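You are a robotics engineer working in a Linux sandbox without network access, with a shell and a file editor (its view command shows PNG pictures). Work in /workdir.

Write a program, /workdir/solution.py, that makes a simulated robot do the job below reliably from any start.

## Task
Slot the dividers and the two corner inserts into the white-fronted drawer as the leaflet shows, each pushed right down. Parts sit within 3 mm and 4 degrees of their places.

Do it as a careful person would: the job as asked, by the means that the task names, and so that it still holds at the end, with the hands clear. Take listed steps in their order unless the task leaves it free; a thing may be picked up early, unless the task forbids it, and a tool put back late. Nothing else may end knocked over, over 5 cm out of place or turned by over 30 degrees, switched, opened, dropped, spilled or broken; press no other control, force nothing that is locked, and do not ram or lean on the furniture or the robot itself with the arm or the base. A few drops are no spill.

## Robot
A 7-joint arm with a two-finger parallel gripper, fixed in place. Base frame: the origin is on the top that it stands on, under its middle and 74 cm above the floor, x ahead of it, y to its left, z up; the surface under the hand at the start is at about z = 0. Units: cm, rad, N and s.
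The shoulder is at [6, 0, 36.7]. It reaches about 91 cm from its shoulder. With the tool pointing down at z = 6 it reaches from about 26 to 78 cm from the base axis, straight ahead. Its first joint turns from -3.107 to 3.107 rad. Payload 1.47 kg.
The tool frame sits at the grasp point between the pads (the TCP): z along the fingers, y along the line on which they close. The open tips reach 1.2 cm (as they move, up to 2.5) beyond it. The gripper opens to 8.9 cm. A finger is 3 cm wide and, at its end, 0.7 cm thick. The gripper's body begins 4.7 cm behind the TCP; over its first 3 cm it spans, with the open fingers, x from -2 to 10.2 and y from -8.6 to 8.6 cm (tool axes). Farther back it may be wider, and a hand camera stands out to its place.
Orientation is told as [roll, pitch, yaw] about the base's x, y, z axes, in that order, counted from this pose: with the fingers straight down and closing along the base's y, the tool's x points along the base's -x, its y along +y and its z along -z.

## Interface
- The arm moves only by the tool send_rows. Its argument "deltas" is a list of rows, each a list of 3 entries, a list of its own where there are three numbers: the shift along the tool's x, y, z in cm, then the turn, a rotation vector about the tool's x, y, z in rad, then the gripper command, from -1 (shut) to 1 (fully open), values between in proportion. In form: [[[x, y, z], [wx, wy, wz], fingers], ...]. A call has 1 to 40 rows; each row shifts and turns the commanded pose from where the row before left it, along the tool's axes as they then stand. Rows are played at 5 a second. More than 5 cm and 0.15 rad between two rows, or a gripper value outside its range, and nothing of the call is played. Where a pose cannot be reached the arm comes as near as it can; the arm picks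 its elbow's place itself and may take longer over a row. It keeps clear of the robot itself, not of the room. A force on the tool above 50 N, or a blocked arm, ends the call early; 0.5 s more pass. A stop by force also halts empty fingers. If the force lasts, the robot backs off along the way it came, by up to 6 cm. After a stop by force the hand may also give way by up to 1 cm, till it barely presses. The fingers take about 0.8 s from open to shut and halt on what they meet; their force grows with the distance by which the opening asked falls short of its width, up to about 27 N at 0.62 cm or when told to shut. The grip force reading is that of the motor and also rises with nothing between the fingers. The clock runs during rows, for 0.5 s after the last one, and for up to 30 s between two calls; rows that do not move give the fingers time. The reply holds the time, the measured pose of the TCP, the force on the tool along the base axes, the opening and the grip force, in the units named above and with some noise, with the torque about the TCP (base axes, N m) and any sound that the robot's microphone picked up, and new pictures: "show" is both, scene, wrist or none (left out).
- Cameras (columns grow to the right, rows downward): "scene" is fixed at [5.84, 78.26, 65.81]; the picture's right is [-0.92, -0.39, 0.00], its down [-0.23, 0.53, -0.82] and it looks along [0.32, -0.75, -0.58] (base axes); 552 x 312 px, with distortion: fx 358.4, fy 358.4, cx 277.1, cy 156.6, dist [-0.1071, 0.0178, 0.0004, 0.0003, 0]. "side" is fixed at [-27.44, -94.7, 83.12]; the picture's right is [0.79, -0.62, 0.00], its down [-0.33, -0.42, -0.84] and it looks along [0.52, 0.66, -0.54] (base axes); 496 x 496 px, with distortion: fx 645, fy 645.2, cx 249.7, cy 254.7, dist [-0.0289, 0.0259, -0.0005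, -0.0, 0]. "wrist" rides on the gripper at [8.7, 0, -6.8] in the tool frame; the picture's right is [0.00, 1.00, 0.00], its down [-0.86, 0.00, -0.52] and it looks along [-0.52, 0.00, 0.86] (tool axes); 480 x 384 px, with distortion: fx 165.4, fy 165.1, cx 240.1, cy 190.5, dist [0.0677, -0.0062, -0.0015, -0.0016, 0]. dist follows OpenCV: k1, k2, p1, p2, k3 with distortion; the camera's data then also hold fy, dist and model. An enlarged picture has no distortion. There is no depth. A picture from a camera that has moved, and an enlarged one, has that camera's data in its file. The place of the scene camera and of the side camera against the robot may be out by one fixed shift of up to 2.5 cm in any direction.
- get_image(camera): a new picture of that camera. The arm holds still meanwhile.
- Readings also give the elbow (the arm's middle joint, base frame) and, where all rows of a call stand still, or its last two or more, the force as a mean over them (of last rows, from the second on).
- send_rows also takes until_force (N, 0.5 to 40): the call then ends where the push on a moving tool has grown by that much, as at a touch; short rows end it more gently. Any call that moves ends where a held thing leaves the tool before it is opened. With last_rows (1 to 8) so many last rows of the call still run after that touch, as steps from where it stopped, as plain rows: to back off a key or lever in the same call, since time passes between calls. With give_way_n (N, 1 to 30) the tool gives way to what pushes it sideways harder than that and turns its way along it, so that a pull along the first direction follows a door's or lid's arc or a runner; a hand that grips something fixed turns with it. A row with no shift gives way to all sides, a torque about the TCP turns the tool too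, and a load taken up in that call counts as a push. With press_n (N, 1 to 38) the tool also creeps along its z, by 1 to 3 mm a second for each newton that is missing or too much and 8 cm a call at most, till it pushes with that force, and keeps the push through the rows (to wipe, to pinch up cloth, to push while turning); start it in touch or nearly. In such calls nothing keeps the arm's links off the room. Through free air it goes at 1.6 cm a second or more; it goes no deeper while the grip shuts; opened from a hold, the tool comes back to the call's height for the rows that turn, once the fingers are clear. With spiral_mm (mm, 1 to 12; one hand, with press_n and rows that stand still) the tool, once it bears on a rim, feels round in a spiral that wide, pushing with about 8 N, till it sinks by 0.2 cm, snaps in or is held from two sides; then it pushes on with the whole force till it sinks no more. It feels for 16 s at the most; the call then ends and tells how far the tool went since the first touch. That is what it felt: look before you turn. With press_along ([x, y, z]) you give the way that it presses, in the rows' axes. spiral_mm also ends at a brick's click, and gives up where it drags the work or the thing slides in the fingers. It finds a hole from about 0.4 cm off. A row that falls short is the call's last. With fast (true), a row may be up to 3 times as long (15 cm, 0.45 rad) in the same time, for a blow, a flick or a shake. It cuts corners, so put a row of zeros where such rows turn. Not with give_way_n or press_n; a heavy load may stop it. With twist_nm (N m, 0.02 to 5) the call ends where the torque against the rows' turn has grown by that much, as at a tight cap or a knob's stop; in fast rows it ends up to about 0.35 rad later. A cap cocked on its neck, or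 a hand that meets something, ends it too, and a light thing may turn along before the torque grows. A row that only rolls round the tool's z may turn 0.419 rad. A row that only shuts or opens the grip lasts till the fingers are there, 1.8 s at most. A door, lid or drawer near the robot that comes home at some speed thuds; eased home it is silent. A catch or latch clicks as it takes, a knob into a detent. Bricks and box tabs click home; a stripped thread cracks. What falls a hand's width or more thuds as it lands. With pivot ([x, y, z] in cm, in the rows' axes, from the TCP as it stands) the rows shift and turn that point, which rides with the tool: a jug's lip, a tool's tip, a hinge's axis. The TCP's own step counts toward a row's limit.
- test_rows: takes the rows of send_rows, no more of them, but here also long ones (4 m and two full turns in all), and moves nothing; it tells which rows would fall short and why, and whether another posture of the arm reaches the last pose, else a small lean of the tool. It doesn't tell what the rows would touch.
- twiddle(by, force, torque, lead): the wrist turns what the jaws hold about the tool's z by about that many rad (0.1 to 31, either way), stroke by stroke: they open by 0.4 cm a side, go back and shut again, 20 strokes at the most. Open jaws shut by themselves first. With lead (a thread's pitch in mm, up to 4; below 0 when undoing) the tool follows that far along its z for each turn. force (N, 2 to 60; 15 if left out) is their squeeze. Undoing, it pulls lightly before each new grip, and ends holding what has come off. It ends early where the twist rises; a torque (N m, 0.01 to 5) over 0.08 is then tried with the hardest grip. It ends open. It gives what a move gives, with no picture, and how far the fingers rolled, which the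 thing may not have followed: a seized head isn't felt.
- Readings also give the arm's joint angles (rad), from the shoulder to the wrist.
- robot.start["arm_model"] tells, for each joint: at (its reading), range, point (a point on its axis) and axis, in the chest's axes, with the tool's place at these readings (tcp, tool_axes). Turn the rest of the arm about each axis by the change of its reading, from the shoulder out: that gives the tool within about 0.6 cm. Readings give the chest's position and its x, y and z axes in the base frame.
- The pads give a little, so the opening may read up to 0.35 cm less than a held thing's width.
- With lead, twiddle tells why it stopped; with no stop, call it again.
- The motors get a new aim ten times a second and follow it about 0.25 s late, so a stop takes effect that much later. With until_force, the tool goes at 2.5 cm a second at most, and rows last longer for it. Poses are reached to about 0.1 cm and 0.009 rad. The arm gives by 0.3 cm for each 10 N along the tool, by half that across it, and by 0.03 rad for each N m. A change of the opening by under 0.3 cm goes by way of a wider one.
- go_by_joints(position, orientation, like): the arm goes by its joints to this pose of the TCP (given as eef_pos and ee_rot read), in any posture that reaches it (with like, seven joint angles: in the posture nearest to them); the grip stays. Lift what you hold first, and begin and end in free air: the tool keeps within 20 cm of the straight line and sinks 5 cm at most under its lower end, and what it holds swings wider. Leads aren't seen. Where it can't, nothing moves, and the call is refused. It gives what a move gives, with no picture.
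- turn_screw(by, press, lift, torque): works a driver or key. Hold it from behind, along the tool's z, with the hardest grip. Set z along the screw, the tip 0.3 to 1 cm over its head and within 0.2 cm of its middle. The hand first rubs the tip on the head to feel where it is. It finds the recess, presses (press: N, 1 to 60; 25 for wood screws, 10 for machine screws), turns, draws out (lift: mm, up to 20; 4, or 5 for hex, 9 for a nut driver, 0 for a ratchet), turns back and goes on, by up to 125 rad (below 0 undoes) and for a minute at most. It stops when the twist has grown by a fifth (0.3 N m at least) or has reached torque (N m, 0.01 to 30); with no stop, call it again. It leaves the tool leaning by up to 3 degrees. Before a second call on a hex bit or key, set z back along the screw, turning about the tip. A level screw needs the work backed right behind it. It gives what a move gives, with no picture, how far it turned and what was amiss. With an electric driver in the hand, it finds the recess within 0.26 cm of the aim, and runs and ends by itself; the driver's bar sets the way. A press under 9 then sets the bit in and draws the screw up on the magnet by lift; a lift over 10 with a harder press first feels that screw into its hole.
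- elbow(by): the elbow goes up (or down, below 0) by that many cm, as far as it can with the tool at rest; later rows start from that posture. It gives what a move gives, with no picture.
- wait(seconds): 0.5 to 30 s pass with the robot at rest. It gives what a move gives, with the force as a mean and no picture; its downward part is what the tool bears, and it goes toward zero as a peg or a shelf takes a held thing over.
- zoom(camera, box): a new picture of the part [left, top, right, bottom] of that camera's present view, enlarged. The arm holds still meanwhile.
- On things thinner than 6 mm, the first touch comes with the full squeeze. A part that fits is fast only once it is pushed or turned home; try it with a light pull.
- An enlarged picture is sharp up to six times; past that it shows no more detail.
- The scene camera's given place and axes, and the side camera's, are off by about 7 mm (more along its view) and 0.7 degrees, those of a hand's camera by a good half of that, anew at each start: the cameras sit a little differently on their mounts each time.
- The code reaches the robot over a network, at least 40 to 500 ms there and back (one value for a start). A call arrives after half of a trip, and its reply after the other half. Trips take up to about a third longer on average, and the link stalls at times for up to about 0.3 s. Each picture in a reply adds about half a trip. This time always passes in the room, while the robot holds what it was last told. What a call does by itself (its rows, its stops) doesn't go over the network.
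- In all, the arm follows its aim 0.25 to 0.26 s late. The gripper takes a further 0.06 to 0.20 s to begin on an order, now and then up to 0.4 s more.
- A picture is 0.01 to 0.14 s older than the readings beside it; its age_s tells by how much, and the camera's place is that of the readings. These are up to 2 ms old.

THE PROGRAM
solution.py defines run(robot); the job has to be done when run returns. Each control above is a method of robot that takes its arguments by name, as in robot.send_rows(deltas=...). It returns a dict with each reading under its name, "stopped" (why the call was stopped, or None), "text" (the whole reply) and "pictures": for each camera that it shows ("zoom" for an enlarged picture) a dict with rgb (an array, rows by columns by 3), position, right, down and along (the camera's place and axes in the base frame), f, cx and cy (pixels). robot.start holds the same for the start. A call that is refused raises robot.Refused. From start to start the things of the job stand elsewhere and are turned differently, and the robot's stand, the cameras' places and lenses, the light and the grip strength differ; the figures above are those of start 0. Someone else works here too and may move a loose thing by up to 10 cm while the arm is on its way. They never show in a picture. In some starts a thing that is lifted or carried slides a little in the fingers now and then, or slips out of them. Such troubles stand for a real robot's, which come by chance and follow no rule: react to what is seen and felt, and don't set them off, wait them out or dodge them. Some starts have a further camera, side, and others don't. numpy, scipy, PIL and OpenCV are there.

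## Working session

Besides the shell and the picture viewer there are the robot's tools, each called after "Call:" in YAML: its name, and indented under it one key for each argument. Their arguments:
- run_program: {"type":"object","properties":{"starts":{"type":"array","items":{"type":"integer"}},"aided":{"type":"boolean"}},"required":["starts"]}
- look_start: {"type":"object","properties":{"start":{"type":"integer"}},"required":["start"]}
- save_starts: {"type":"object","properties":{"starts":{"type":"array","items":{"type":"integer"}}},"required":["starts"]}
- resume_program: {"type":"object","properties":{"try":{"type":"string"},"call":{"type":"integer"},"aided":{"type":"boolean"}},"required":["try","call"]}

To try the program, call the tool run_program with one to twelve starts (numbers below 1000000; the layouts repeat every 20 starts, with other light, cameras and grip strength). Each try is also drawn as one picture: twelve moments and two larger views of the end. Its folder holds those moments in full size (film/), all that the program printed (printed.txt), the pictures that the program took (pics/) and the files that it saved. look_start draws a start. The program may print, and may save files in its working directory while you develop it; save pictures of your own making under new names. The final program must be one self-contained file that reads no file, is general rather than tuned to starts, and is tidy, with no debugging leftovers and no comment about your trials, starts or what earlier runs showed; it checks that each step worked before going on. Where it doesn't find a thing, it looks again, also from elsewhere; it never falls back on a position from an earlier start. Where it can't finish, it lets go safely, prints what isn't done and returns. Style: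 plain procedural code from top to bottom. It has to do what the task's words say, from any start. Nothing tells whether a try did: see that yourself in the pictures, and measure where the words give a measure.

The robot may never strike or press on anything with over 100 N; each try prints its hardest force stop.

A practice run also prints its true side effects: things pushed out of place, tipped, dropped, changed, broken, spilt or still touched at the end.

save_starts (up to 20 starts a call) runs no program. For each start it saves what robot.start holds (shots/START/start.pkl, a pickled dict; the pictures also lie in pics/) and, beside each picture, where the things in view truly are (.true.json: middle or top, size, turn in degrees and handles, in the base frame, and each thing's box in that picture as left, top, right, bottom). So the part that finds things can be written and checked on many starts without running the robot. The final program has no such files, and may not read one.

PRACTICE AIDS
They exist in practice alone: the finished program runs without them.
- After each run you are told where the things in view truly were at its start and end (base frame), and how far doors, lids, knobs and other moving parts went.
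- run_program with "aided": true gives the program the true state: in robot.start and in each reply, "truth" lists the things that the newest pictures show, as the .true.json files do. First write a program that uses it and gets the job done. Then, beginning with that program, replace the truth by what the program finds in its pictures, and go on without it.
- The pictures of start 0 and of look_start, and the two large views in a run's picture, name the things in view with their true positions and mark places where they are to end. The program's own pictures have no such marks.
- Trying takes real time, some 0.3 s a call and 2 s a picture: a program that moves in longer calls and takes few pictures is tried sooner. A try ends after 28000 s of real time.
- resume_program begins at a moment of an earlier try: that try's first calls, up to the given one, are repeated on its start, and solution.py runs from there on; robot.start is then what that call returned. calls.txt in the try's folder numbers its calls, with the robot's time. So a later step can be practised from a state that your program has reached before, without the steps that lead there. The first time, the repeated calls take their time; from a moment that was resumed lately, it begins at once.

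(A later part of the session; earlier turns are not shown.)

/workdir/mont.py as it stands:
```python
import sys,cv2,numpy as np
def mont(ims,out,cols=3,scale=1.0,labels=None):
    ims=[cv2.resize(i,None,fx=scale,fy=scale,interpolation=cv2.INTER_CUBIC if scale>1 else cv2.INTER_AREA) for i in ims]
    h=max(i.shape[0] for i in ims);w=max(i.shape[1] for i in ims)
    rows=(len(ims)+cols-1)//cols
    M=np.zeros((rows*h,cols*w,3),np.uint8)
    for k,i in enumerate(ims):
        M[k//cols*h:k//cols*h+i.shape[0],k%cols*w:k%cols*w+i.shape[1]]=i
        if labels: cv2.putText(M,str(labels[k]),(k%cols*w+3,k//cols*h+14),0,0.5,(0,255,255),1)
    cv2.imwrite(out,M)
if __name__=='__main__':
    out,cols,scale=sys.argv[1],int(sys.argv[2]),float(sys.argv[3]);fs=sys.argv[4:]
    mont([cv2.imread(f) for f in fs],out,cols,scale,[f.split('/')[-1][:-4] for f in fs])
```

```bash
cd /workdir; ls; wc -l src/*.py; cat src/a_geo.py
```

```text
V3.pkl
aided1.py
aided2.py
aided3.py
cal.pkl
col.pkl
col2.pkl
common.py
d011.pkl
dev.py
devlog.py
drv1.py
drv2.py
fitlib.py
ik.py
ik2.py
ik3.py
kin.py
mont.py
o1.txt
o2.txt
pics
q1.py
q2.py
runs
shots
solution.py
src
start0
t1.py
t10.py
t11.py
t12.py
t13.py
t14.py
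t15.py
t16.py
t17.py
t2.py
t3.py
t4.py
t5.py
t6.py
t7.py
t8.py
t9.py
tl.py
v
x3.npy
  217 src/a_geo.py
  128 src/b_see.py
  177 src/c_find.py
   78 src/d_arm.py
  600 total
"""Fit the dividers and the corner inserts into the white-fronted drawer.

All things are found with the hand camera, by fitting models of the kit to its
pictures. Lengths are in cm. A pose is a 4 x 4 matrix. The drawer's frame has
its origin under the middle of the inside, on the board that it stands on, with
x away from the white front and z up.
"""
import cv2
import numpy as np
from scipy.ndimage import gaussian_filter1d, map_coordinates
from scipy.optimize import least_squares
from scipy.spatial.transform import Rotation

PI = np.pi
X, Y, Z = np.eye(3)

# The drawer, and about how high the top of its board is.
BOARD_TOP = 0.9
INNER_X, INNER_Y, WALL, RIM, FLOOR = 12.0, 15.0, 1.3, 7.0, 0.8
FRONT_X, FRONT_Y, FRONT_TOP = -15.0, 17.5, 8.2
PITCH_X, PITCH_Y, GROOVE, GROOVE_DEPTH = 6.0, 7.5, 0.68, 0.6

# The parts. A divider's x runs along it, away from the end that goes into the wall.
THICK, HEIGHT = 0.6, 5.5
CUP = np.array([6.8, 5.4, 6.2])
DIVIDERS = {  # length, places of the notches, edge that they open to, colour
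    "lengthwise": (24.9, (-6.0, 0.0, 6.0), 1, "orange"),
    "long": (30.9, (-7.5, 0.0, 7.5), -1, "walnut"),
    "medium": (16.8, (-0.45, 7.05), -1, "walnut"),
    "short": (9.3, (3.3,), -1, "walnut"),
}

# Colours against that of the maple drawer: mean and spread of brightness, red less green, green less blue (logs).
COLOURS = {
    "orange": ((-0.50, 0.225, 0.16), (0.33, 0.055, 0.06)),
    "walnut": ((-0.88, 0.13, -0.045), (0.28, 0.038, 0.04)),
    "white": ((-0.10, -0.10, -0.19), (0.40, 0.055, 0.05)),
    "teal": ((-0.80, -0.50, -0.25), (0.45, 0.18, 0.07)),
    "board": ((-0.45, 0.068, -0.03), (0.25, 0.032, 0.032)),
    "maple": ((-0.10, 0.01, 0.01), (0.28, 0.05, 0.05)),
    "other": ((-0.70, 0.00, -0.05), (1.00, 0.30, 0.30)),
}

# The leaflet's steps in their order: part, x and y of its middle, turn of its x.
LEAFLET = [
    ("lengthwise", 0.0, -7.5, 0.0),
    ("lengthwise", 0.0, 0.0, 0.0),
    ("lengthwise", 0.0, 7.5, 0.0),
    ("long", 6.0, 0.0, PI / 2),
    ("medium", 0.0, 7.05, -PI / 2),
    ("medium", -6.0, -7.05, PI / 2),
    ("short", -6.0, 10.8, -PI / 2),
    ("short", 0.0, -10.8, PI / 2),
    ("teal", 9.15, -11.4, PI / 2),
    ("white", 9.15, 11.4, -PI / 2),
]


# ---------------------------------------------------------------- poses

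def pose(place=(0, 0, 0), turn=(0, 0, 0)):
    """Pose from a place and a rotation vector. Stacks of them give a stack."""
    place, turn = np.broadcast_arrays(np.asarray(place, float), np.asarray(turn, float))
    T = np.zeros(place.shape[:-1] + (4, 4))
    T[..., :3, :3] = Rotation.from_rotvec(turn.copy()).as_matrix()
    T[..., :3, 3] = place
    T[..., 3, 3] = 1
    return T


def inv(T):
    return np.linalg.inv(T)


def carry(T, points):
    """Points given in the frame T, as seen from the frame that T is given in."""
    return np.asarray(points, float) @ np.swapaxes(T[..., :3, :3], -1, -2) + (
        T[:3, 3] if T.ndim == 2 else T[:, None, :3, 3])


def turn_of(T):
    return Rotation.from_matrix(T[:3, :3]).as_rotvec()


def unit(v):
    return v / (np.linalg.norm(v, axis=-1, keepdims=True) + 1e-12)


def hand_pose(place, yaw=0.0, pitch=0.0, roll=0.0):
    """Fingers down, camera toward yaw. At a pitch of 0.54 the camera looks straight down."""
    return pose(place, yaw * Z) @ pose(turn=PI * X) @ pose(turn=pitch * Y) @ pose(turn=roll * X)


# ---------------------------------------------------------------- shapes

def edge(start, end, face=0 * Z, flank=0 * Z, bright=0 * Z):
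    """An edge with, where they are known, the normals of its two faces and the way to its brighter side."""
    return np.array([start, end, face, flank, bright], float)


def sample_edges(edges, step=0.6):
    samples = []
    for a, b, *ways in edges:
        n = max(2, int(np.linalg.norm(b - a) / step))
        samples += [(a + (b - a) * (k + 0.5) / n, unit(b - a), *ways) for k in range(n)]
    return dict(zip(("points", "along", "face", "flank", "bright"), np.array(samples).transpose(1, 0, 2)))


def box(corner, other):
    return np.minimum(corner, other), np.maximum(corner, other)


def fill_boxes(boxes, step):
    """Points spread evenly through boxes."""
    points = []
    for lo, hi in np.array(boxes, float):
        counts = np.maximum(np.rint((hi - lo) / step), 1).astype(int)
        points += [lo + (hi - lo) * (np.array(cell) + 0.5) / counts for cell in np.ndindex(*counts)]
    return np.array(points)


def drawer_shape():
    a, b = INNER_X, INNER_Y
    edges = [edge([x, -16.5, FRONT_TOP], [x, 16.5, FRONT_TOP]) for x in (FRONT_X, -a - WALL)]
    edges.append(edge([a + WALL, -b, RIM], [a + WALL, b, RIM]))
    boxes = [box([FRONT_X, -FRONT_Y, 0], [-a - WALL, FRONT_Y, FRONT_TOP]), box([-a, -b, 0], [a, b, FLOOR])]
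    for s in (-1, 1):
        edges.append(edge([-a, s * (b + WALL), RIM], [a, s * (b + WALL), RIM], bright=-s * Y))
        for out, run, half, span, pitch in ((s * X, Y, a, b, PITCH_Y), (s * Y, X, b, a, PITCH_X)):
            stops = [-span - WALL, -pitch, 0, pitch, span + WALL]
            outer = (half + WALL) * out + RIM * Z
            boxes.append(box((half + GROOVE_DEPTH) * out + stops[0] * run, outer + stops[-1] * run))
            for u0, u1 in zip(stops, stops[1:]):
                boxes.append(box(half * out + (u0 + GROOVE / 2) * run, outer + (u1 - GROOVE / 2) * run))
                edges.append(edge(half * out + (max(u0, -span) + 0.8) * run + RIM * Z,
                                  half * out + (min(u1, span) - 0.8) * run + RIM * Z))
            for u in stops[1:-1]:
                for e in (-1, 1):
                    foot = half * out + (u + e * GROOVE / 2) * run
                    edges.append(edge(foot + 1.6 * Z, foot + 6.0 * Z, bright=e * run))
    return dict(sample_edges(edges), boxes=np.array(boxes), colour="maple", cup=False)


def divider_shape(length, notches, side, colour):
    a, t, h, c, n = length / 2, THICK / 2, HEIGHT / 2, 0.3, GROOVE / 2
    outline = [(a - c, h), (a, h - c), (a, c - h), (a - c, -h), (c - a, -h), (-a, c - h), (-a, h - c), (c - a, h)]
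    for u in notches:
        outline += [(u - n - 0.18, h), (u - n, h - 0.4), (u - n, 0), (u + n, 0), (u + n, h - 0.4), (u + n + 0.18, h)]
    edges = []
    for (u0, v0), (u1, v1) in zip(outline, outline[1:] + outline[:1]):
        edges.append(edge([u0, -t, side * v0], [u0, t, side * v0]))
        if np.hypot(u1 - u0, v1 - v0) > 0.75 or v0 == v1 == 0:
            out = np.array([v0 - v1, 0, side * (u1 - u0)])
            edges += [edge([u0, y, side * v0], [u1, y, side * v1], y * Y, out) for y in (-t, t)]
    stops = [-a - n, *notches, a + n]
    boxes = [box([-a, -t, 0], [a, t, -side * h])]
    boxes += [box([u0 + n, -t, 0], [u1 - n, t, side * h]) for u0, u1 in zip(stops, stops[1:])]
    return dict(sample_edges(edges, 0.5), boxes=np.array(boxes), body=fill_boxes(boxes, 1.6),
                half=np.array([a, t, h]), colour=colour, cup=False)


def cup_shape(colour):
    """An insert: a cup with round corners that is narrower at its foot."""
    a, b, h = CUP / 2
    wall, taper = 0.25, 0.27
    edges, boxes = [], [box([0.4 - a, 0.4 - b, -h], [a - 0.4, b - 0.4, wall - h])]
    for out, run, half, span in ((X, Y, a, b), (-X, Y, a, b), (Y, X, b, a), (-Y, X, b, a)):
        for inset, z, flank, bright in ((0, h, out, 0 * Z), (wall, h, -out, out), (taper, -h, out, 0 * Z)):
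            middle, reach = (half - inset) * out + z * Z, (span - inset - 0.55) * run
            edges.append(edge(middle - reach, middle + reach, z * Z, flank, bright))
        beside = np.cross(Z, out)
        corner = (half - 0.13) * out + (span - 0.13) * beside
        edges.append(edge(corner + h * Z, corner - taper * (out + beside) - h * Z, out, beside))
        for inset, z in ((0.1, h), (0.3, -h)):
            reach = (span - inset - 0.3) * run
            boxes.append(box((half - inset) * out - reach, (half - inset - 0.15) * out + reach + z * Z))
    return dict(sample_edges(edges, 0.4), boxes=np.array(boxes), body=fill_boxes(boxes, 2.2),
                half=CUP / 2, colour=colour, cup=True)


SHAPES = {name: divider_shape(*sizes) for name, sizes in DIVIDERS.items()}
SHAPES.update(drawer=drawer_shape(), teal=cup_shape("teal"), white=cup_shape("white"))


def tip_reach(opening):
    """How far the fingertips stand beyond the TCP."""
    return np.sqrt(5.5 ** 2 - (opening / 2 - 0.9) ** 2) - 3.0


def hand_boxes(opening):
    """The gripper and its camera as boxes in the tool's frame."""
    y, z = opening / 2, tip_reach(opening)
    boxes = [([-2.2, -5.4, -9.0], [2.2, 5.4, -4.7]), ([-4.2, -5.8, -17.0], [4.2, 5.8, -9.0]),
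             ([6.9, -1.6, -10.5], [11.8, 1.6, -6.2])]
    for lo, hi in (([-1.55, y, z - 4.0], [1.55, y + 0.72, z]), ([-0.95, y, z - 4.0], [0.95, y + 1.3, z - 1.1]),
                   ([-1.6, y, z - 5.0], [1.6, y + 1.8, z - 3.9]), ([-1.6, y, z - 8.0], [1.6, y + 4.1, z - 5.0])):
        boxes += [(lo, hi), ([lo[0], -hi[1], lo[2]], [hi[0], -lo[1], hi[2]])]
    return np.array(boxes, float)


def ray_entry(eye, rays, T, boxes, shrink=0.0):
    """At what multiple of each ray it first enters one of the boxes of a body at T (inf if never)."""
    start = carry(inv(T), eye)
    rays = rays @ T[:3, :3]
    rays = np.where(np.abs(rays) < 1e-9, 1e-9, rays)

    def span(lo, hi, some):
        t0, t1 = (lo + shrink - start) / some, (hi - shrink - start) / some
        return np.minimum(t0, t1).max(1), np.maximum(t0, t1).min(1)

    near, far = span(boxes[:, 0].min(0), boxes[:, 1].max(0), rays)
    index = np.flatnonzero((near < far) & (far > 0))
    first = np.full(len(rays), np.inf)
    for lo, hi in boxes:
        near, far = span(lo, hi, rays[index])
        first[index] = np.where((near < far) & (near > 0), np.minimum(first[index], near), first[index])
    return first
```

```bash
cd /workdir; cat src/b_see.py src/c_find.py
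```

```text
# ---------------------------------------------------------------- pictures

def tool_of(reply):
    turn = Rotation.from_euler("xyz", reply["ee_rot"]).as_rotvec()
    return pose(reply["eef_pos"], turn) @ pose(turn=PI * Y)


def make_view(picture, reply, mount):
    """A hand camera picture with its geometry. mount corrects the camera's given pose."""
    given = np.eye(4)
    u, _, vt = np.linalg.svd(np.array([picture["right"], picture["down"], picture["along"]], float).T)
    given[:3, :3], given[:3, 3] = u @ vt, picture["position"]
    return dict(image=np.asarray(picture["rgb"], np.float32), given=given, camera=given @ mount,
                tool=tool_of(reply), opening=reply["opening"],
                f=np.array([picture["f"], picture.get("fy", picture["f"])]),
                centre=np.array([picture["cx"], picture["cy"]]), dist=picture.get("dist", np.zeros(5)))


def project(view, points, camera=None):
    """Pixels and depths of points in the base frame."""
    camera = view["camera"] if camera is None else camera
    q = (points - camera[:3, 3]) @ camera[:3, :3]
    depth = np.maximum(q[..., 2], 1e-3)
    x, y = q[..., 0] / depth, q[..., 1] / depth
    k1, k2, p1, p2, _ = view["dist"]
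    r2 = np.minimum(x * x + y * y, 5)
    gain = 1 + k1 * r2 + k2 * r2 * r2
    flat = np.stack([x * gain + 2 * p1 * x * y + p2 * (r2 + 2 * x * x),
                     y * gain + p1 * (r2 + 2 * y * y) + 2 * p2 * x * y], -1)
    return flat * view["f"] + view["centre"], depth


def in_sight(view, points, bodies):
    """Which points are hidden neither by the bodies (pose, boxes) nor by the hand."""
    eye = view["camera"][:3, 3]
    seen = ray_entry(eye, points - eye, view["tool"], hand_boxes(view["opening"]), -0.1) > 1
    for T, boxes in bodies:
        seen &= ray_entry(eye, points - eye, T, boxes, 0.04) > 1
    return seen


def shows(view, shape, T, stride=1):
    """Which of a shape's edge points face this camera. A cup's round edges show only as outlines."""
    rays = (view["camera"][:3, 3] - T[..., :3, 3])[..., None, :] @ T[..., :3, :3] - shape["points"][::stride]
    face, flank = ((rays * shape[key][::stride]).sum(-1) >= 0 for key in ("face", "flank"))
    return face != flank if shape["cup"] else face | flank


def find_edges(view, shape, T, bodies, reach):
    """Look for the shape's edges up to reach pixels from where the pose T puts them.

    Gives the numbers of the edge points in sight, the pixels found for them, the
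    edges' normals in the picture and their strengths (0 where there is none).
    """
    points = carry(T, shape["points"])
    pixels, depth = project(view, points)
    along = project(view, points + 0.01 * shape["along"] @ T[:3, :3].T)[0] - pixels
    height, width = view["image"].shape[:2]
    usable = (depth > 1) & np.all((pixels > reach + 3) & (pixels < np.array([width, height]) - reach - 4), 1)
    usable &= np.linalg.norm(along, axis=1) * depth / view["f"][0] > 0.003
    index = np.flatnonzero(usable & shows(view, shape, T))
    index = index[in_sight(view, points[index], bodies + [(T, shape["boxes"])])]
    pixels, along = pixels[index], unit(along[index])
    normal = along[:, ::-1] * [-1, 1]
    toward = project(view, points[index] + 0.01 * shape["bright"][index] @ T[:3, :3].T)[0] - pixels
    sign = np.sign((toward * normal).sum(1))[:, None]
    steps = np.arange(-reach - 1, reach + 1.01, 0.25)
    spots = (pixels[:, None, None] + steps[:, None] * normal[:, None, None]
             + np.array([-1, 0, 1])[:, None, None] * along[:, None, None])
    profile = np.stack([map_coordinates(view["image"][..., c], [spots[..., 1], spots[..., 0]], order=1).mean(1)
                        for c in range(3)], -1)
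    slope = 4 * gaussian_filter1d(profile, 2.5, axis=1, order=1)[:, 3:-3]
    slope /= 20 + profile.mean((1, 2), keepdims=True)
    steps = steps[3:-3]
    size = np.sqrt((slope ** 2).mean(2))
    size = np.where(sign * slope.sum(2) < 0, 0, size)
    peak = (size[:, 1:-1] >= size[:, :-2]) & (size[:, 1:-1] > size[:, 2:])
    k = 1 + np.argmax(peak * size[:, 1:-1] / (1 + (steps[1:-1] / reach) ** 2), 1)
    a, b, c = (size[np.arange(len(k)), k + d] for d in (-1, 0, 1))
    offset = steps[k] + 0.125 * (a - c) / np.minimum(a - 2 * b + c, -1e-9)
    return index, pixels + offset[:, None] * normal, normal, b * peak.any(1)


def fit_pose(views, shape, T, slack, bodies, reaches, mount_slack=None):
    """Move a shape from the pose T till its edges lie on those in the views.

    slack tells how far it may shift and turn along its own axes. With
    mount_slack the camera's mount is fitted too. Gives the pose and the share
    of the edges in sight that were matched.
    """
    slack = np.concatenate([slack, np.zeros(6) if mount_slack is None else mount_slack])
    free = slack > 0
    start, cameras, x, share = T, [view["camera"] for view in views], np.zeros(12), 0.0

    def unpack(values):
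        x[free] = values
        return start @ pose(x[:3], x[3:6]), pose(x[6:9], x[9:])

    def misses(values):
        body, mount = unpack(values)
        points = carry(body, shape["points"])
        return np.concatenate([((project(view, points[index], camera @ mount)[0] - pixels) * normal).sum(1) * weight
                               for view, camera, (index, pixels, normal, weight) in zip(views, cameras, found)]
                              + [0.3 * values / slack[free]])

    for reach in reaches:
        found = [find_edges(view, shape, T, bodies, reach) for view in views]
        found = [(index, pixels, normal, np.clip(size / 0.04 - 0.25, 0, 1)) for index, pixels, normal, size in found]
        result = least_squares(misses, x[free], loss="cauchy", f_scale=0.2 * reach, x_scale=slack[free], max_nfev=25)
        T, mount = unpack(result.x)
        for view, camera in zip(views, cameras):
            view["camera"] = camera @ mount
        weights = np.concatenate([weight for _, _, _, weight in found])
        share = np.sum((np.abs(result.fun[:len(weights)]) < 0.7 * weights) & (weights > 0.2)) / (len(weights) + 10)
    return T, share


def depth_map(view, T, boxes, shrink=0.0):
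    """The depth of a body at every second pixel of a view (inf where it isn't seen)."""
    height, width = view["image"].shape[:2]
    if "rays" not in view:
        pixels = np.stack(np.meshgrid(np.arange(0.5, width, 2), np.arange(0.5, height, 2)), -1).reshape(-1, 1, 2)
        flat = cv2.undistortPoints((pixels - view["centre"]) / view["f"], np.eye(3), np.array(view["dist"], float))
        view["rays"] = np.insert(flat[:, 0], 2, 1, axis=1)
    camera = view["camera"]
    return ray_entry(camera[:3, 3], view["rays"] @ camera[:3, :3].T, T, boxes, shrink).reshape(height // 2, width // 2)


# ---------------------------------------------------------------- searching

def edge_maps(view):
    """How much of an edge there is near each pixel, for eight directions of its normal."""
    if "edges" not in view:
        image = cv2.GaussianBlur(view["image"], (0, 0), 0.7)
        image = image / 8, 20 + image.mean(2, keepdims=True)
        gx, gy = (cv2.Sobel(image[0], cv2.CV_32F, 1 - k, k) / image[1] for k in (0, 1))
        size = np.array([np.sqrt(((np.cos(a) * gx + np.sin(a) * gy) ** 2).mean(2)) for a in np.arange(8) * PI / 8],
                        np.float32)
        size = np.maximum(size - 1.3 * np.roll(size, 4, 0), 0)
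        view["edges"] = np.array([cv2.GaussianBlur(s * s / (s * s + 0.02 ** 2), (0, 0), 1.0) for s in size])
    return view["edges"]


def pixel_index(view, pixels, depth):
    """Rows and columns of the pixels, and whether they are in the picture."""
    height, width = view["image"].shape[:2]
    columns, rows = np.rint(np.clip(pixels[..., 0], -1, width)), np.rint(np.clip(pixels[..., 1], -1, height))
    inside = (columns >= 0) & (columns < width) & (rows >= 0) & (rows < height) & (depth > 1)
    return (rows * inside).astype(int), (columns * inside).astype(int), inside


def edge_evidence(view, points, ahead):
    """Edge strength at points, for edges that run toward the points ahead."""
    pixels, depth = project(view, points)
    along = project(view, ahead)[0] - pixels
    direction = np.rint(np.arctan2(along[..., 0], -along[..., 1]) * 8 / PI).astype(int) % 8
    rows, columns, inside = pixel_index(view, pixels, depth)
    return edge_maps(view)[direction, rows, columns] * inside


def best_apart(poses, values, count):
    """The numbers of the best poses, leaving out those that are much like a better one."""
    order = np.argsort(-values)[:20 * count]
    cells = np.rint(np.concatenate([poses[order, :3, 3] / 1.5, 3 * poses[order, :3, 0], 2 * poses[order, :3, 1]], 1))
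    return order[np.sort(np.unique(cells, axis=0, return_index=True)[1])[:count]]


def climb(score, poses, slack, counts, rng):
    """Improve poses by random steps that shrink, keeping fewer of them each round. The best comes first."""
    values = score(poses)
    for n, count in enumerate(counts):
        best = best_apart(poses, values, count)
        poses, values = poses[best], values[best]
        copies = max(4, 600 // len(poses))
        steps = rng.normal(size=(len(poses) * copies, 6)) * slack * 0.8 ** n
        steps *= rng.random(steps.shape) < 0.6
        tries = np.repeat(poses, copies, 0) @ pose(steps[:, :3], steps[:, 3:])
        results = score(tries).reshape(-1, copies)
        better = results.max(1) > values
        winners = np.arange(len(poses)) * copies + results.argmax(1)
        poses[better], values[better] = tries[winners[better]], results.max(1)[better]
    return poses[np.argsort(-values)]


def search_drawer(view, rng):
    """The best pose for the drawer in one picture from above, and the share of its edges found."""
    shape = SHAPES["drawer"]
    points = shape["points"][::7]
    ahead = points + 0.1 * shape["along"][::7]

    def score(poses):
        return np.concatenate([edge_evidence(view, carry(some, points), carry(some, ahead)).mean(1)
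                               for some in np.array_split(poses, 1 + len(poses) // 4000)])

    x, y = view["tool"][:2, 3]
    x, y, yaw = (grid.ravel() for grid in np.meshgrid(x + np.arange(-12, 12, 0.7), y + np.arange(-30, 30, 0.7),
                                                      np.arange(-0.6, 0.61, 0.05)))
    poses = pose(np.stack([x, y, np.full_like(x, BOARD_TOP)], 1), np.outer(yaw, Z))
    best = climb(score, poses, [0.4, 0.4, 0.4, 0, 0, 0.02], [300, 200, 100, 50, 20, 10], rng)[0]
    return fit_pose([view], shape, best, [1, 1, 1, 0.02, 0.02, 0.05], [], [4, 3, 2])


def log_colours(view):
    """The logarithm of the colour at every second pixel, and the depth of the hand there."""
    image = cv2.resize(view["image"], None, fx=0.5, fy=0.5, interpolation=cv2.INTER_AREA)
    return np.log(image + 16), depth_map(view, view["tool"], hand_boxes(view["opening"]), -0.15)


def maple_colour(view, drawer):
    image, hand = log_colours(view)
    return np.median(image[depth_map(view, drawer, SHAPES["drawer"]["boxes"][1:]) < hand], 0)


def colour_odds(view, maple):
    """For each colour, how much every second pixel speaks for it (up to 1) or against it (down to -1.5)."""
    if "odds" not in view:
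        image, view["hand"] = log_colours(view)
        image -= maple
        tone = np.stack([image.mean(2), image[..., 0] - image[..., 1], image[..., 1] - image[..., 2]], -1)
        likely = {name: (1 + (((tone - mean) / spread) ** 2).sum(2) / 8) ** -5.5 / np.prod(spread)
                  for name, (mean, spread) in COLOURS.items()}
        total = sum(likely.values())
        view["odds"] = {name: np.clip(0.5 * np.log(p / (total - p + 1e-9) + 1e-9) + 0.3, -1.5, 1)
                        for name, p in likely.items()}
    return view["odds"]


def backdrop(view, colour, maple, known):
    """What a view tells about a part of this colour beyond the known bodies: colour evidence, and their depth."""
    odds = colour_odds(view, maple)[colour].copy()
    depth = view["hand"]
    cache = view.setdefault("depths", {})
    for T, shape in known:
        key = T.tobytes()
        if key not in cache:
            cache[key] = depth_map(view, T, shape["boxes"], -0.1)
        if shape["colour"] == colour:
            odds[np.isfinite(cache[key])] = np.minimum(odds[np.isfinite(cache[key])], 0)
        depth = np.minimum(depth, cache[key])
    return odds, depth


def colour_evidence(view, odds, known_depth, points):
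    """Colour evidence at points (0 where they are hidden), and whether they are in sight."""
    pixels, depth = project(view, points)
    rows, columns, inside = pixel_index(view, pixels, depth)
    seen = inside & (depth < known_depth[rows // 2, columns // 2] + 0.4)
    return odds[rows // 2, columns // 2] * seen, seen


def inside_bodies(points, bodies, margin=0.0):
    """Which points lie in one of the bodies (pose, boxes), grown by the margin."""
    flat = points.reshape(-1, 3)
    hit = np.zeros(len(flat), bool)
    for T, boxes in bodies:
        local = carry(inv(T), flat)
        near = np.flatnonzero(np.all((local > boxes[:, 0].min(0) - margin) & (local < boxes[:, 1].max(0) + margin), 1))
        for lo, hi in boxes:
            hit[near] |= np.all((local[near] > lo - margin) & (local[near] < hi + margin), 1)
    return hit.reshape(points.shape[:-1])


def part_score(views, backdrops, shape, poses, stride):
    """How well the colours and edges in the views bear out each of the poses of a part (about 1 at best)."""
    points = shape["points"][::stride]
    body, ahead = carry(poses, shape["body"]), carry(poses, points + 0.1 * shape["along"][::stride])
    points = carry(poses, points)
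    colours = edges = 0
    for view, (odds, depth) in zip(views, backdrops):
        colours += np.array(colour_evidence(view, odds, depth, body))
        seen = colour_evidence(view, odds, depth, points)[1] & shows(view, shape, poses, stride)
        edges += np.array([(edge_evidence(view, points, ahead) - 0.25) * seen, seen])
    sunk = np.maximum(-0.1 - points[..., 2].min(1), 0)
    return 0.6 * (colours[0] / (colours[1] + 1)).mean(1) + 2 * (edges[0] / (edges[1] + 1)).mean(1) - 0.5 * sunk


def search_part(job, views, shape, known, upright):
    """The pose of a part that the views bear out best, with known bodies (pose, shape) set aside."""
    drawer, rng = job["drawer"], job["rng"]
    backdrops = [backdrop(view, shape["colour"], job["maple"], known) for view in views]
    corner, cell = drawer[:3, 3] - [24, 54, BOARD_TOP], 0.7
    grid = corner + cell * (np.stack(np.indices((72, 154, 22)), -1) + 0.5)
    votes, sights = sum(np.array(colour_evidence(view, *back, grid)) for view, back in zip(views, backdrops))
    votes /= sights + 1
    votes[inside_bodies(grid, [(T, other["boxes"]) for T, other in known], 0.1)] = -1

    count = 40000
    weights = np.maximum(votes.ravel(), 0.001) ** 2
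    spots = grid.reshape(-1, 3)[rng.choice(votes.size, count, p=weights / weights.sum())]
    poses = pose(spots, np.outer(rng.uniform(-PI, PI, count), Z))
    if upright:
        poses[:, 2, 3] = drawer[2, 3] + shape["half"][2]
    else:
        quarters = np.array([0 * X, X, -X, 2 * X, Y, -Y])[rng.integers(6, size=count)] * PI / 2
        poses = poses @ pose(turn=rng.normal(size=(count, 3)) * [0.5, 0.15, 0] * rng.random((count, 1))) @ pose(turn=quarters)
    cells = np.clip((carry(poses, shape["body"]) - corner) // cell, 0, np.array(votes.shape) - 1).astype(int)
    poses = poses[best_apart(poses, votes[cells[..., 0], cells[..., 1], cells[..., 2]].sum(1), 1000)]

    turn = 0.7 / shape["half"][0]
    slack = [0.7, 0.4, 0, 0, 0, turn] if upright else [0.7, 0.6, 0.6, 0.2, turn, turn]
    counts = [200, 100, 50, 25, 12, 6] if upright else [300, 200, 150, 100, 50, 25, 12, 6]
    poses = climb(lambda some: part_score(views, backdrops, shape, some, 5), poses, slack, counts, rng)
    return poses[0], part_score(views, backdrops, shape, poses[:1], 1)[0]
```

```bash
cd /workdir; cat src/d_arm.py; echo ------; cat drv1.py; echo ------; cat devlog.py; echo -----; cat dev.py
```

```text
# ---------------------------------------------------------------- the arm

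def path_through(start, goals, step):
    """Poses in straight lines from start through the goals, a row apart."""
    path = [start]
    for goal in goals:
        start = path[-1]
        turn, shift = turn_of(inv(start) @ goal), goal[:3, 3] - start[:3, 3]
        n = int(np.ceil(max(np.linalg.norm(shift) / step, np.linalg.norm(turn) / 0.12, 0.5)))
        path += [pose(shift * k / n) @ start @ pose(turn=turn * k / n) for k in range(1, n + 1)]
    return path


def rows_along(path, grip):
    steps = [inv(a) @ b for a, b in zip(path, path[1:])]
    return [[step[:3, 3].tolist(), turn_of(step).tolist(), grip] for step in steps]


def move(job, goals, step=3.5, rest=2, **options):
    """Move the tool through the goals. Tells whether it got to the last without a stop.

    job["aim"] follows the robot's commanded pose, from which the next rows count.
    """
    path = path_through(job["aim"], goals, step)
    path += path[-1:] * rest
    for first in range(0, len(path) - 1, 40):
        piece = path[first:first + 41]
        reply = job["reply"] = job["robot"].send_rows(deltas=rows_along(piece, job["grip"]), **options)
        tool = tool_of(reply)
        if reply["stopped"]:
            passed = np.array(path_through(piece[0], piece[1:], 0.05))
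            job["aim"] = passed[np.argmin(np.linalg.norm(passed[:, :3, 3] - tool[:3, 3], axis=1))]
            if "until_force" not in options or reply["opening"] < 0.2 and job["grip"] == -1 and job["held"]:
                job["aim"] = tool
            return False
        job["aim"] = piece[-1]
    miss = tool[:3, 3] - job["aim"][:3, 3]
    if np.linalg.norm(miss) > 1.0:
        job["aim"] = tool
        return False
    return True


def set_grip(job, opening):
    """Open the fingers to a width, or with 0 shut them. Gives the width that they come to."""
    job["grip"] = float(np.clip(opening / 4.43 - 1, -1, 1))
    move(job, [job["aim"]], rest=3)
    return job["reply"]["opening"]


def raised(T, height):
    return pose(height * Z) @ T


def feel(job, goal, force, step=0.4):
    """Move to the goal, but stop at a touch. Tells whether the way was free."""
    return move(job, [goal], step, rest=1, until_force=force)


def creep(job, goal, force):
    """Come slowly to the goal through free air, and take out what the readings show to be amiss."""
    for _ in range(3):
        if not feel(job, goal, force, 0.3):
            return False
        miss = inv(goal) @ tool_of(job["reply"])
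        shift, turn = miss[:3, 3] * 0.4, turn_of(miss) * (np.abs(turn_of(miss)) > 0.0055)
        job["aim"] = goal @ pose(shift, turn)
        if np.linalg.norm(miss[:2, 3]) < 0.12 and not turn.any():
            break
    return True


def look(job, goals):
    """Move through the goals and take a picture with the hand's camera."""
    move(job, goals, rest=3)
    return make_view(job["robot"].get_image(camera="wrist")["pictures"]["wrist"], job["reply"], job["mount"])
------

KIND={'lengthwise divider':'lengthwise','long cross divider':'long','medium cross divider':'medium','short cross divider':'short'}
def tparts(job):
    t=job['robot'].truth;t=t['things'] if isinstance(t,dict) else t;out=[]
    for x in t:
        if x['name'] in KIND: out.append((KIND[x['name']],pose(x['centre'],np.radians(x['yaw'])*Z),x))
        if x['name']=='corner insert': out.append(('white' if x['centre'][1]>job['drawer'][1,3] else 'teal',pose(x['centre'],np.radians(x['yaw'])*Z),x))
    return out
def tnear(job,kind,p):
    c=[a for a in tparts(job) if a[0]==kind]
    return min(c,key=lambda a:np.linalg.norm(a[1][:3,3]-p)) if c else None
def tstr(job,kind,p):
    a=tnear(job,kind,p)
    return None if a is None else (a[2]['centre'],a[2]['yaw'],a[2]['tilt'])
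def solids(job,skip=None):
    return [(job['drawer'],SHAPES['drawer']['boxes'])]+[(p['pose'],SHAPES[p['kind']]['boxes']) for p in job['parts'] if p is not skip and p['pose'] is not None]
def survey(job):
    robot=job['robot']
    job['reply']=robot.go_by_joints(position=[36,0,32],orientation=[0,0.3,PI],like=[0,-0.6,0,2.8,0,0.9,0])
    job['aim']=tool_of(job['reply'])
    views=[look(job,[hand_pose([36,0,32],0,0.3)])]
    D,sh=search_drawer(views[0],job['rng'])
    D=pose([D[0,3],D[1,3],BOARD_TOP],turn_of(D)*Z)
    for x,y,z,yaw,pitch,roll in [(-2,-40,19,0,.3,0),(2,-26,18,0,.7,0),(-2,-10,17,0,.25,-.4),(0,0,18,-PI/2,.6,0),(0,0,18,PI/2,.2,0),(-2,10,17,0,.25,.4),(2,26,18,0,.7,0),(-2,40,19,0,.3,0)]:
        views.append(look(job,[D@hand_pose([x,y,z],yaw,pitch,roll)]))
    D,sh=fit_pose(views,SHAPES['drawer'],D,[1,1,.3,0,0,.05],[],[12,8,5,3,2,1.5],[.5,.5,.5,.01,.01,.01])
    job['drawer']=D;job['mount']=inv(views[0]['given'])@views[0]['camera']
    note('drawer',D[:3,3],np.degrees(turn_of(D)),round(sh,2),job['mount'][:3,3],np.degrees(turn_of(job['mount'])))
    return views
def recover_views(job,y):
    D=job['drawer'];set_grip(job,8.9)
    for x,dy,z,yaw,pitch in [(-2,-12,18,0,.3),(3,0,18,0,.7),(-3,0,18,0,.1),(-2,12,18,0,.3)]:
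        look(job,[raised(job['aim'],max(0,18-job['aim'][2,3])),D@hand_pose([x,np.clip(y+dy,-42,42),z],yaw,pitch)])
def run(robot):
    job=dict(robot=robot,grip=1.0,mount=np.eye(4),rng=np.random.default_rng(0),parts=[],held=None)
    survey(job);D=job['drawer']
    for kind,T,x in tparts(job): job['parts'].append(dict(kind=kind,pose=T,done=False))
    OFF=dict(lengthwise=0,long=2.3,medium=1.9,short=-.5,teal=0,white=0)
    for n,(kind,x,y,yaw) in enumerate(LEAFLET):
        c=[p for p in job['parts'] if p['kind']==kind and not p['done']]
        if not c: note('no part',kind);continue
        part=min(c,key=lambda p:abs(p['pose'][1,3]-D[1,3]));part['done']=True;shape=SHAPES[kind];cup=kind in('teal','white')
        half=shape['half']
        if cup and part['pose'][0,0]<0: part['pose']=part['pose']@pose(turn=PI*Z)
        G=hand_pose([OFF[kind],0,half[2]-(0.3 if cup else 0.7)])
        job['grip']=1.0 if cup else 1.8/4.43-1
        v=look(job,[raised(job['aim'],max(0,16-job['aim'][2,3])),raised(part['pose']@G,9.5)])
        T,sh=fit_pose([v],shape,part['pose'],[.5,.5,.02,0,0.0,.05],solids(job,part),[4,3,2])
        note(n,kind,job['reply']['time'],'hover',(T-part['pose'])[:3,3],np.degrees(turn_of(inv(part['pose'])@T)),round(sh,2),tstr(job,kind,T[:3,3]))
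        part['pose']=T
        if cup: set_grip(job,7.2)
        move(job,[raised(T@G,4.5)],2,rest=0)
        if not feel(job,T@G,5,0.5): note('BLOCKED');move(job,[raised(T@G,9)]);continue
        tool=tool_of(job['reply']);w=set_grip(job,0);job['held']=part
        H=inv(tool)@T;H=pose(H[:3,3]*[1,0,1])@pose(turn=PI*X)
        def target(): return job['drawer']@pose([x,y,FLOOR+half[2]],yaw*Z)
        goal=target()@inv(H);mouth=RIM-FLOOR
        lift=goal[2,3]+mouth+2.2-job['aim'][2,3]
        way=[raised(job['aim'],lift)]
        if yaw and not cup: way.append(pose([max(goal[0,3],33),(goal[1,3]+way[0][1,3])/2,way[0][2,3]])@pose(turn=turn_of(goal)))
        part['pose']=None
        ok=move(job,[raised(job['aim'],1.5)],1.5,rest=0) and move(job,way+[raised(goal,mouth+2.2)],3.0,rest=0)
        if not ok or job['reply']['opening']<0.3:
            job['held']=None;note('LOST',w,job['reply']['opening']);recover_views(job,job['aim'][1,3]-D[1,3]);note('   lies',[(a[2]['centre'],a[2]['yaw'],a[2]['tilt']) for a in tparts(job) if a[0]==kind]);continue
        for attempt in range(5):
            v=look(job,[raised(goal,mouth+2.2)]) if attempt in(0,3) else None
            if v:
                D2,sh=fit_pose([v],SHAPES['drawer'],job['drawer'],[.5,.5,0,0,0,.03],solids(job)[1:]+[(v['tool']@H,shape['boxes'])],[5,3,2,1.5])
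                a=tnear(job,kind,v['tool'][:3,3])
                note('  above: drawer moved',(D2-job['drawer'])[:2,3],np.degrees(turn_of(D2))[2].round(2),round(sh,2),'in hand err',None if a is None else (carry(inv(v['tool']),a[1][:3,3])-H[:3,3],a[2]['tilt']))
                for p in job['parts']:
                    if p.get('in'): p['pose']=D2@inv(job['drawer'])@p['pose']
                job['drawer']=D2;goal=target()@inv(H)
            ok=creep(job,raised(goal,mouth+0.4),2);e=inv(goal)@tool_of(job['reply'])
            ok=ok and feel(job,raised(goal,mouth-1.2),2,0.2);e2=inv(goal)@tool_of(job['reply'])
            note('  entry',ok,e[:3,3],turn_of(e)*1000//1,e2[:3,3]+[0,0,mouth])
            if ok or -e2[2,3]<mouth-0.7: break
            move(job,[raised(goal,mouth+0.8)],1)
        for f in (4,8):
            ok=feel(job,raised(goal,-0.6 if not cup else 2.9),f,0.4);h=tool_of(job['reply'])[2,3]-goal[2,3]
            note('  down',f,ok,round(h,2))
            if ok or h<0.2: break
        job['held']=None
        set_grip(job,6.2 if cup else 1.8)
        top=target()@hand_pose([OFF[kind] if kind!='lengthwise' else 0,0,half[2]])
        w=4.0 if cup else 0
        move(job,[raised(job['aim'],4.5+(-1.5 if cup else 0))],2.5,rest=0);set_grip(job,w)
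        feel(job,raised(top,tip_reach(w)-0.6),8,0.4);h=tool_of(job['reply'])[2,3]-top[2,3]-tip_reach(w)
        part['pose']=target();part['in']=True
        move(job,[raised(job['aim'],6)],2.5,rest=0)
        if n in(2,3,5,7) or h>0.2:
            job['grip']=1.0;look(job,[job['drawer']@hand_pose([0,0,18],0,.4)])
        note('  pushed',round(h,2),tstr(job,kind,part['pose'][:3,3]),part['pose'][:3,3])
    job['grip']=1.0
    for y in(-8,8): look(job,[job['drawer']@hand_pose([0,y,18],0,.4)])
------

# ---- development only
import pickle as _pk, traceback as _tb
LOG=[];_F=[]
def note(*a):
    if not _F: _F.append(open('log.txt','w'))
    np.set_printoptions(precision=2,suppress=True,linewidth=200)
    print(*a,file=_F[0],flush=True);LOG.append(dict(call='note',text=' '.join(str(x) for x in a)))
class Spy:
    def __init__(s,robot): s.r=robot;s.start=robot.start;s.Refused=robot.Refused;s.last=robot.start;s.truth=robot.start.get('truth')
    def __getattr__(s,name):
        def call(**kw):
            r=getattr(s.r,name)(**kw)
            if 'eef_pos' in r: s.last=r
            if r.get('truth'): s.truth=r['truth']
            q={k:v for k,v in r.items() if k not in('pictures','text')};q['call']=name;q['args']={k:v for k,v in kw.items() if k!='deltas'}
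            if r.get('pictures'):
                q={**{k:v for k,v in s.last.items() if k not in('pictures','text','truth')},**q}
                q['pictures']={k:dict(p,rgb=cv2.imencode('.png',p['rgb'])[1]) for k,p in r['pictures'].items()}
            LOG.append(q)
            if name=='send_rows' and (r['stopped'] or 'heard' in r['text']):
                note('   ',r['time'],'stop',r['eef_pos'],'F',r['force'],'T',r['wrist_torque'],'op',r['opening'],'uf',kw.get('until_force'),(r['stopped'] or '')[:50],[l for l in r['text'].split('\n') if 'heard' in l])
            return r
        return call
_run=run
def run(robot):
    try: _run(Spy(robot))
    except Exception: note(_tb.format_exc());print('CRASH')
    finally: _pk.dump(LOG,open('log.pkl','wb'))
-----
import numpy as np,pickle,cv2,glob,os,time,sys
for f in sorted(glob.glob('/workdir/src/[a-z]_*.py')): exec(compile(open(f).read(),f,'exec'))
from mont import mont
np.set_printoptions(precision=3,suppress=True,linewidth=190)
def rgb_of(v): return v['image'].astype(np.uint8)
def canvas(v,scale=2): return cv2.resize(np.ascontiguousarray(rgb_of(v)[:,:,::-1]),None,fx=scale,fy=scale,interpolation=cv2.INTER_CUBIC)
def dots(im,uv,scale,col,r=12):
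    for u in uv:
        if np.abs(u).max()<2000: cv2.circle(im,tuple(np.round(((u+0.5)*scale-0.5)*16).astype(int)),r,col,-1,cv2.LINE_AA,4)
def draw(im,v,shape,T,bodies=[],col=(0,255,0),scale=2):
    P=carry(T,shape['points']);uv,z=project(v,P);ok=(z>1)&in_sight(v,P,bodies+[(T,shape['boxes'])]);dots(im,uv[ok],scale,col)
def draw_boxes(im,v,T,boxes,col=(255,0,255),scale=2):
    for lo,hi in boxes:
        c=np.array([[a,b,d] for a in (lo[0],hi[0]) for b in (lo[1],hi[1]) for d in (lo[2],hi[2])])
        for i in range(8):
            for k in (1,2,4):
                if not i&k:
                    uv,z=project(v,carry(T,np.linspace(c[i],c[i|k],25)));dots(im,uv[z>0.7],scale,col,9)
def things(r):
    t=r.get('truth') or [];return t['things'] if isinstance(t,dict) else t
def load(d): return pickle.load(open(f'/workdir/runs/{d}/survey.pkl','rb'))
def ypr(T): return np.degrees(Rotation.from_matrix(T[:3,:3]).as_euler('ZYX'))
KIND={'lengthwise divider':'lengthwise','long cross divider':'long','medium cross divider':'medium','short cross divider':'short'}
def true_parts(r,yc):
    out=[]
    for t in things(r):
        if t['name'] in KIND: out.append((KIND[t['name']],pose(t['centre'],np.radians(t['yaw'])*Z),t))
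        if t['name']=='corner insert': out.append(('white' if t['centre'][1]>yc else 'teal',pose(t['centre'],np.radians(t['yaw'])*Z),t))
    return out
def load_log(d):
    L=pickle.load(open(f'/workdir/runs/{d}/log.pkl','rb'));out=[]
    for r in L:
        if r.get('pictures') and 'wrist' in r['pictures']:
            p=dict(r['pictures']['wrist']);p['rgb']=cv2.imdecode(p['rgb'],1)
            v=make_view(p,r,np.eye(4));v['r']=r;v['time']=r['time'];out.append(v)
    return L,out
def calib(V,n=9):
    rng=np.random.default_rng(0)
    D,sh=search_drawer(V[0],rng);D=pose([D[0,3],D[1,3],BOARD_TOP],turn_of(D)*Z)
    D,sh=fit_pose(V[:n],SHAPES['drawer'],D,[1,1,.3,0,0,.05],[],[12,8,5,3,2,1.5],[.5,.5,.5,.01,.01,.01])
    M=inv(V[0]['given'])@V[0]['camera']
    for v in V: v['camera']=v['given']@M
    return D,M
```

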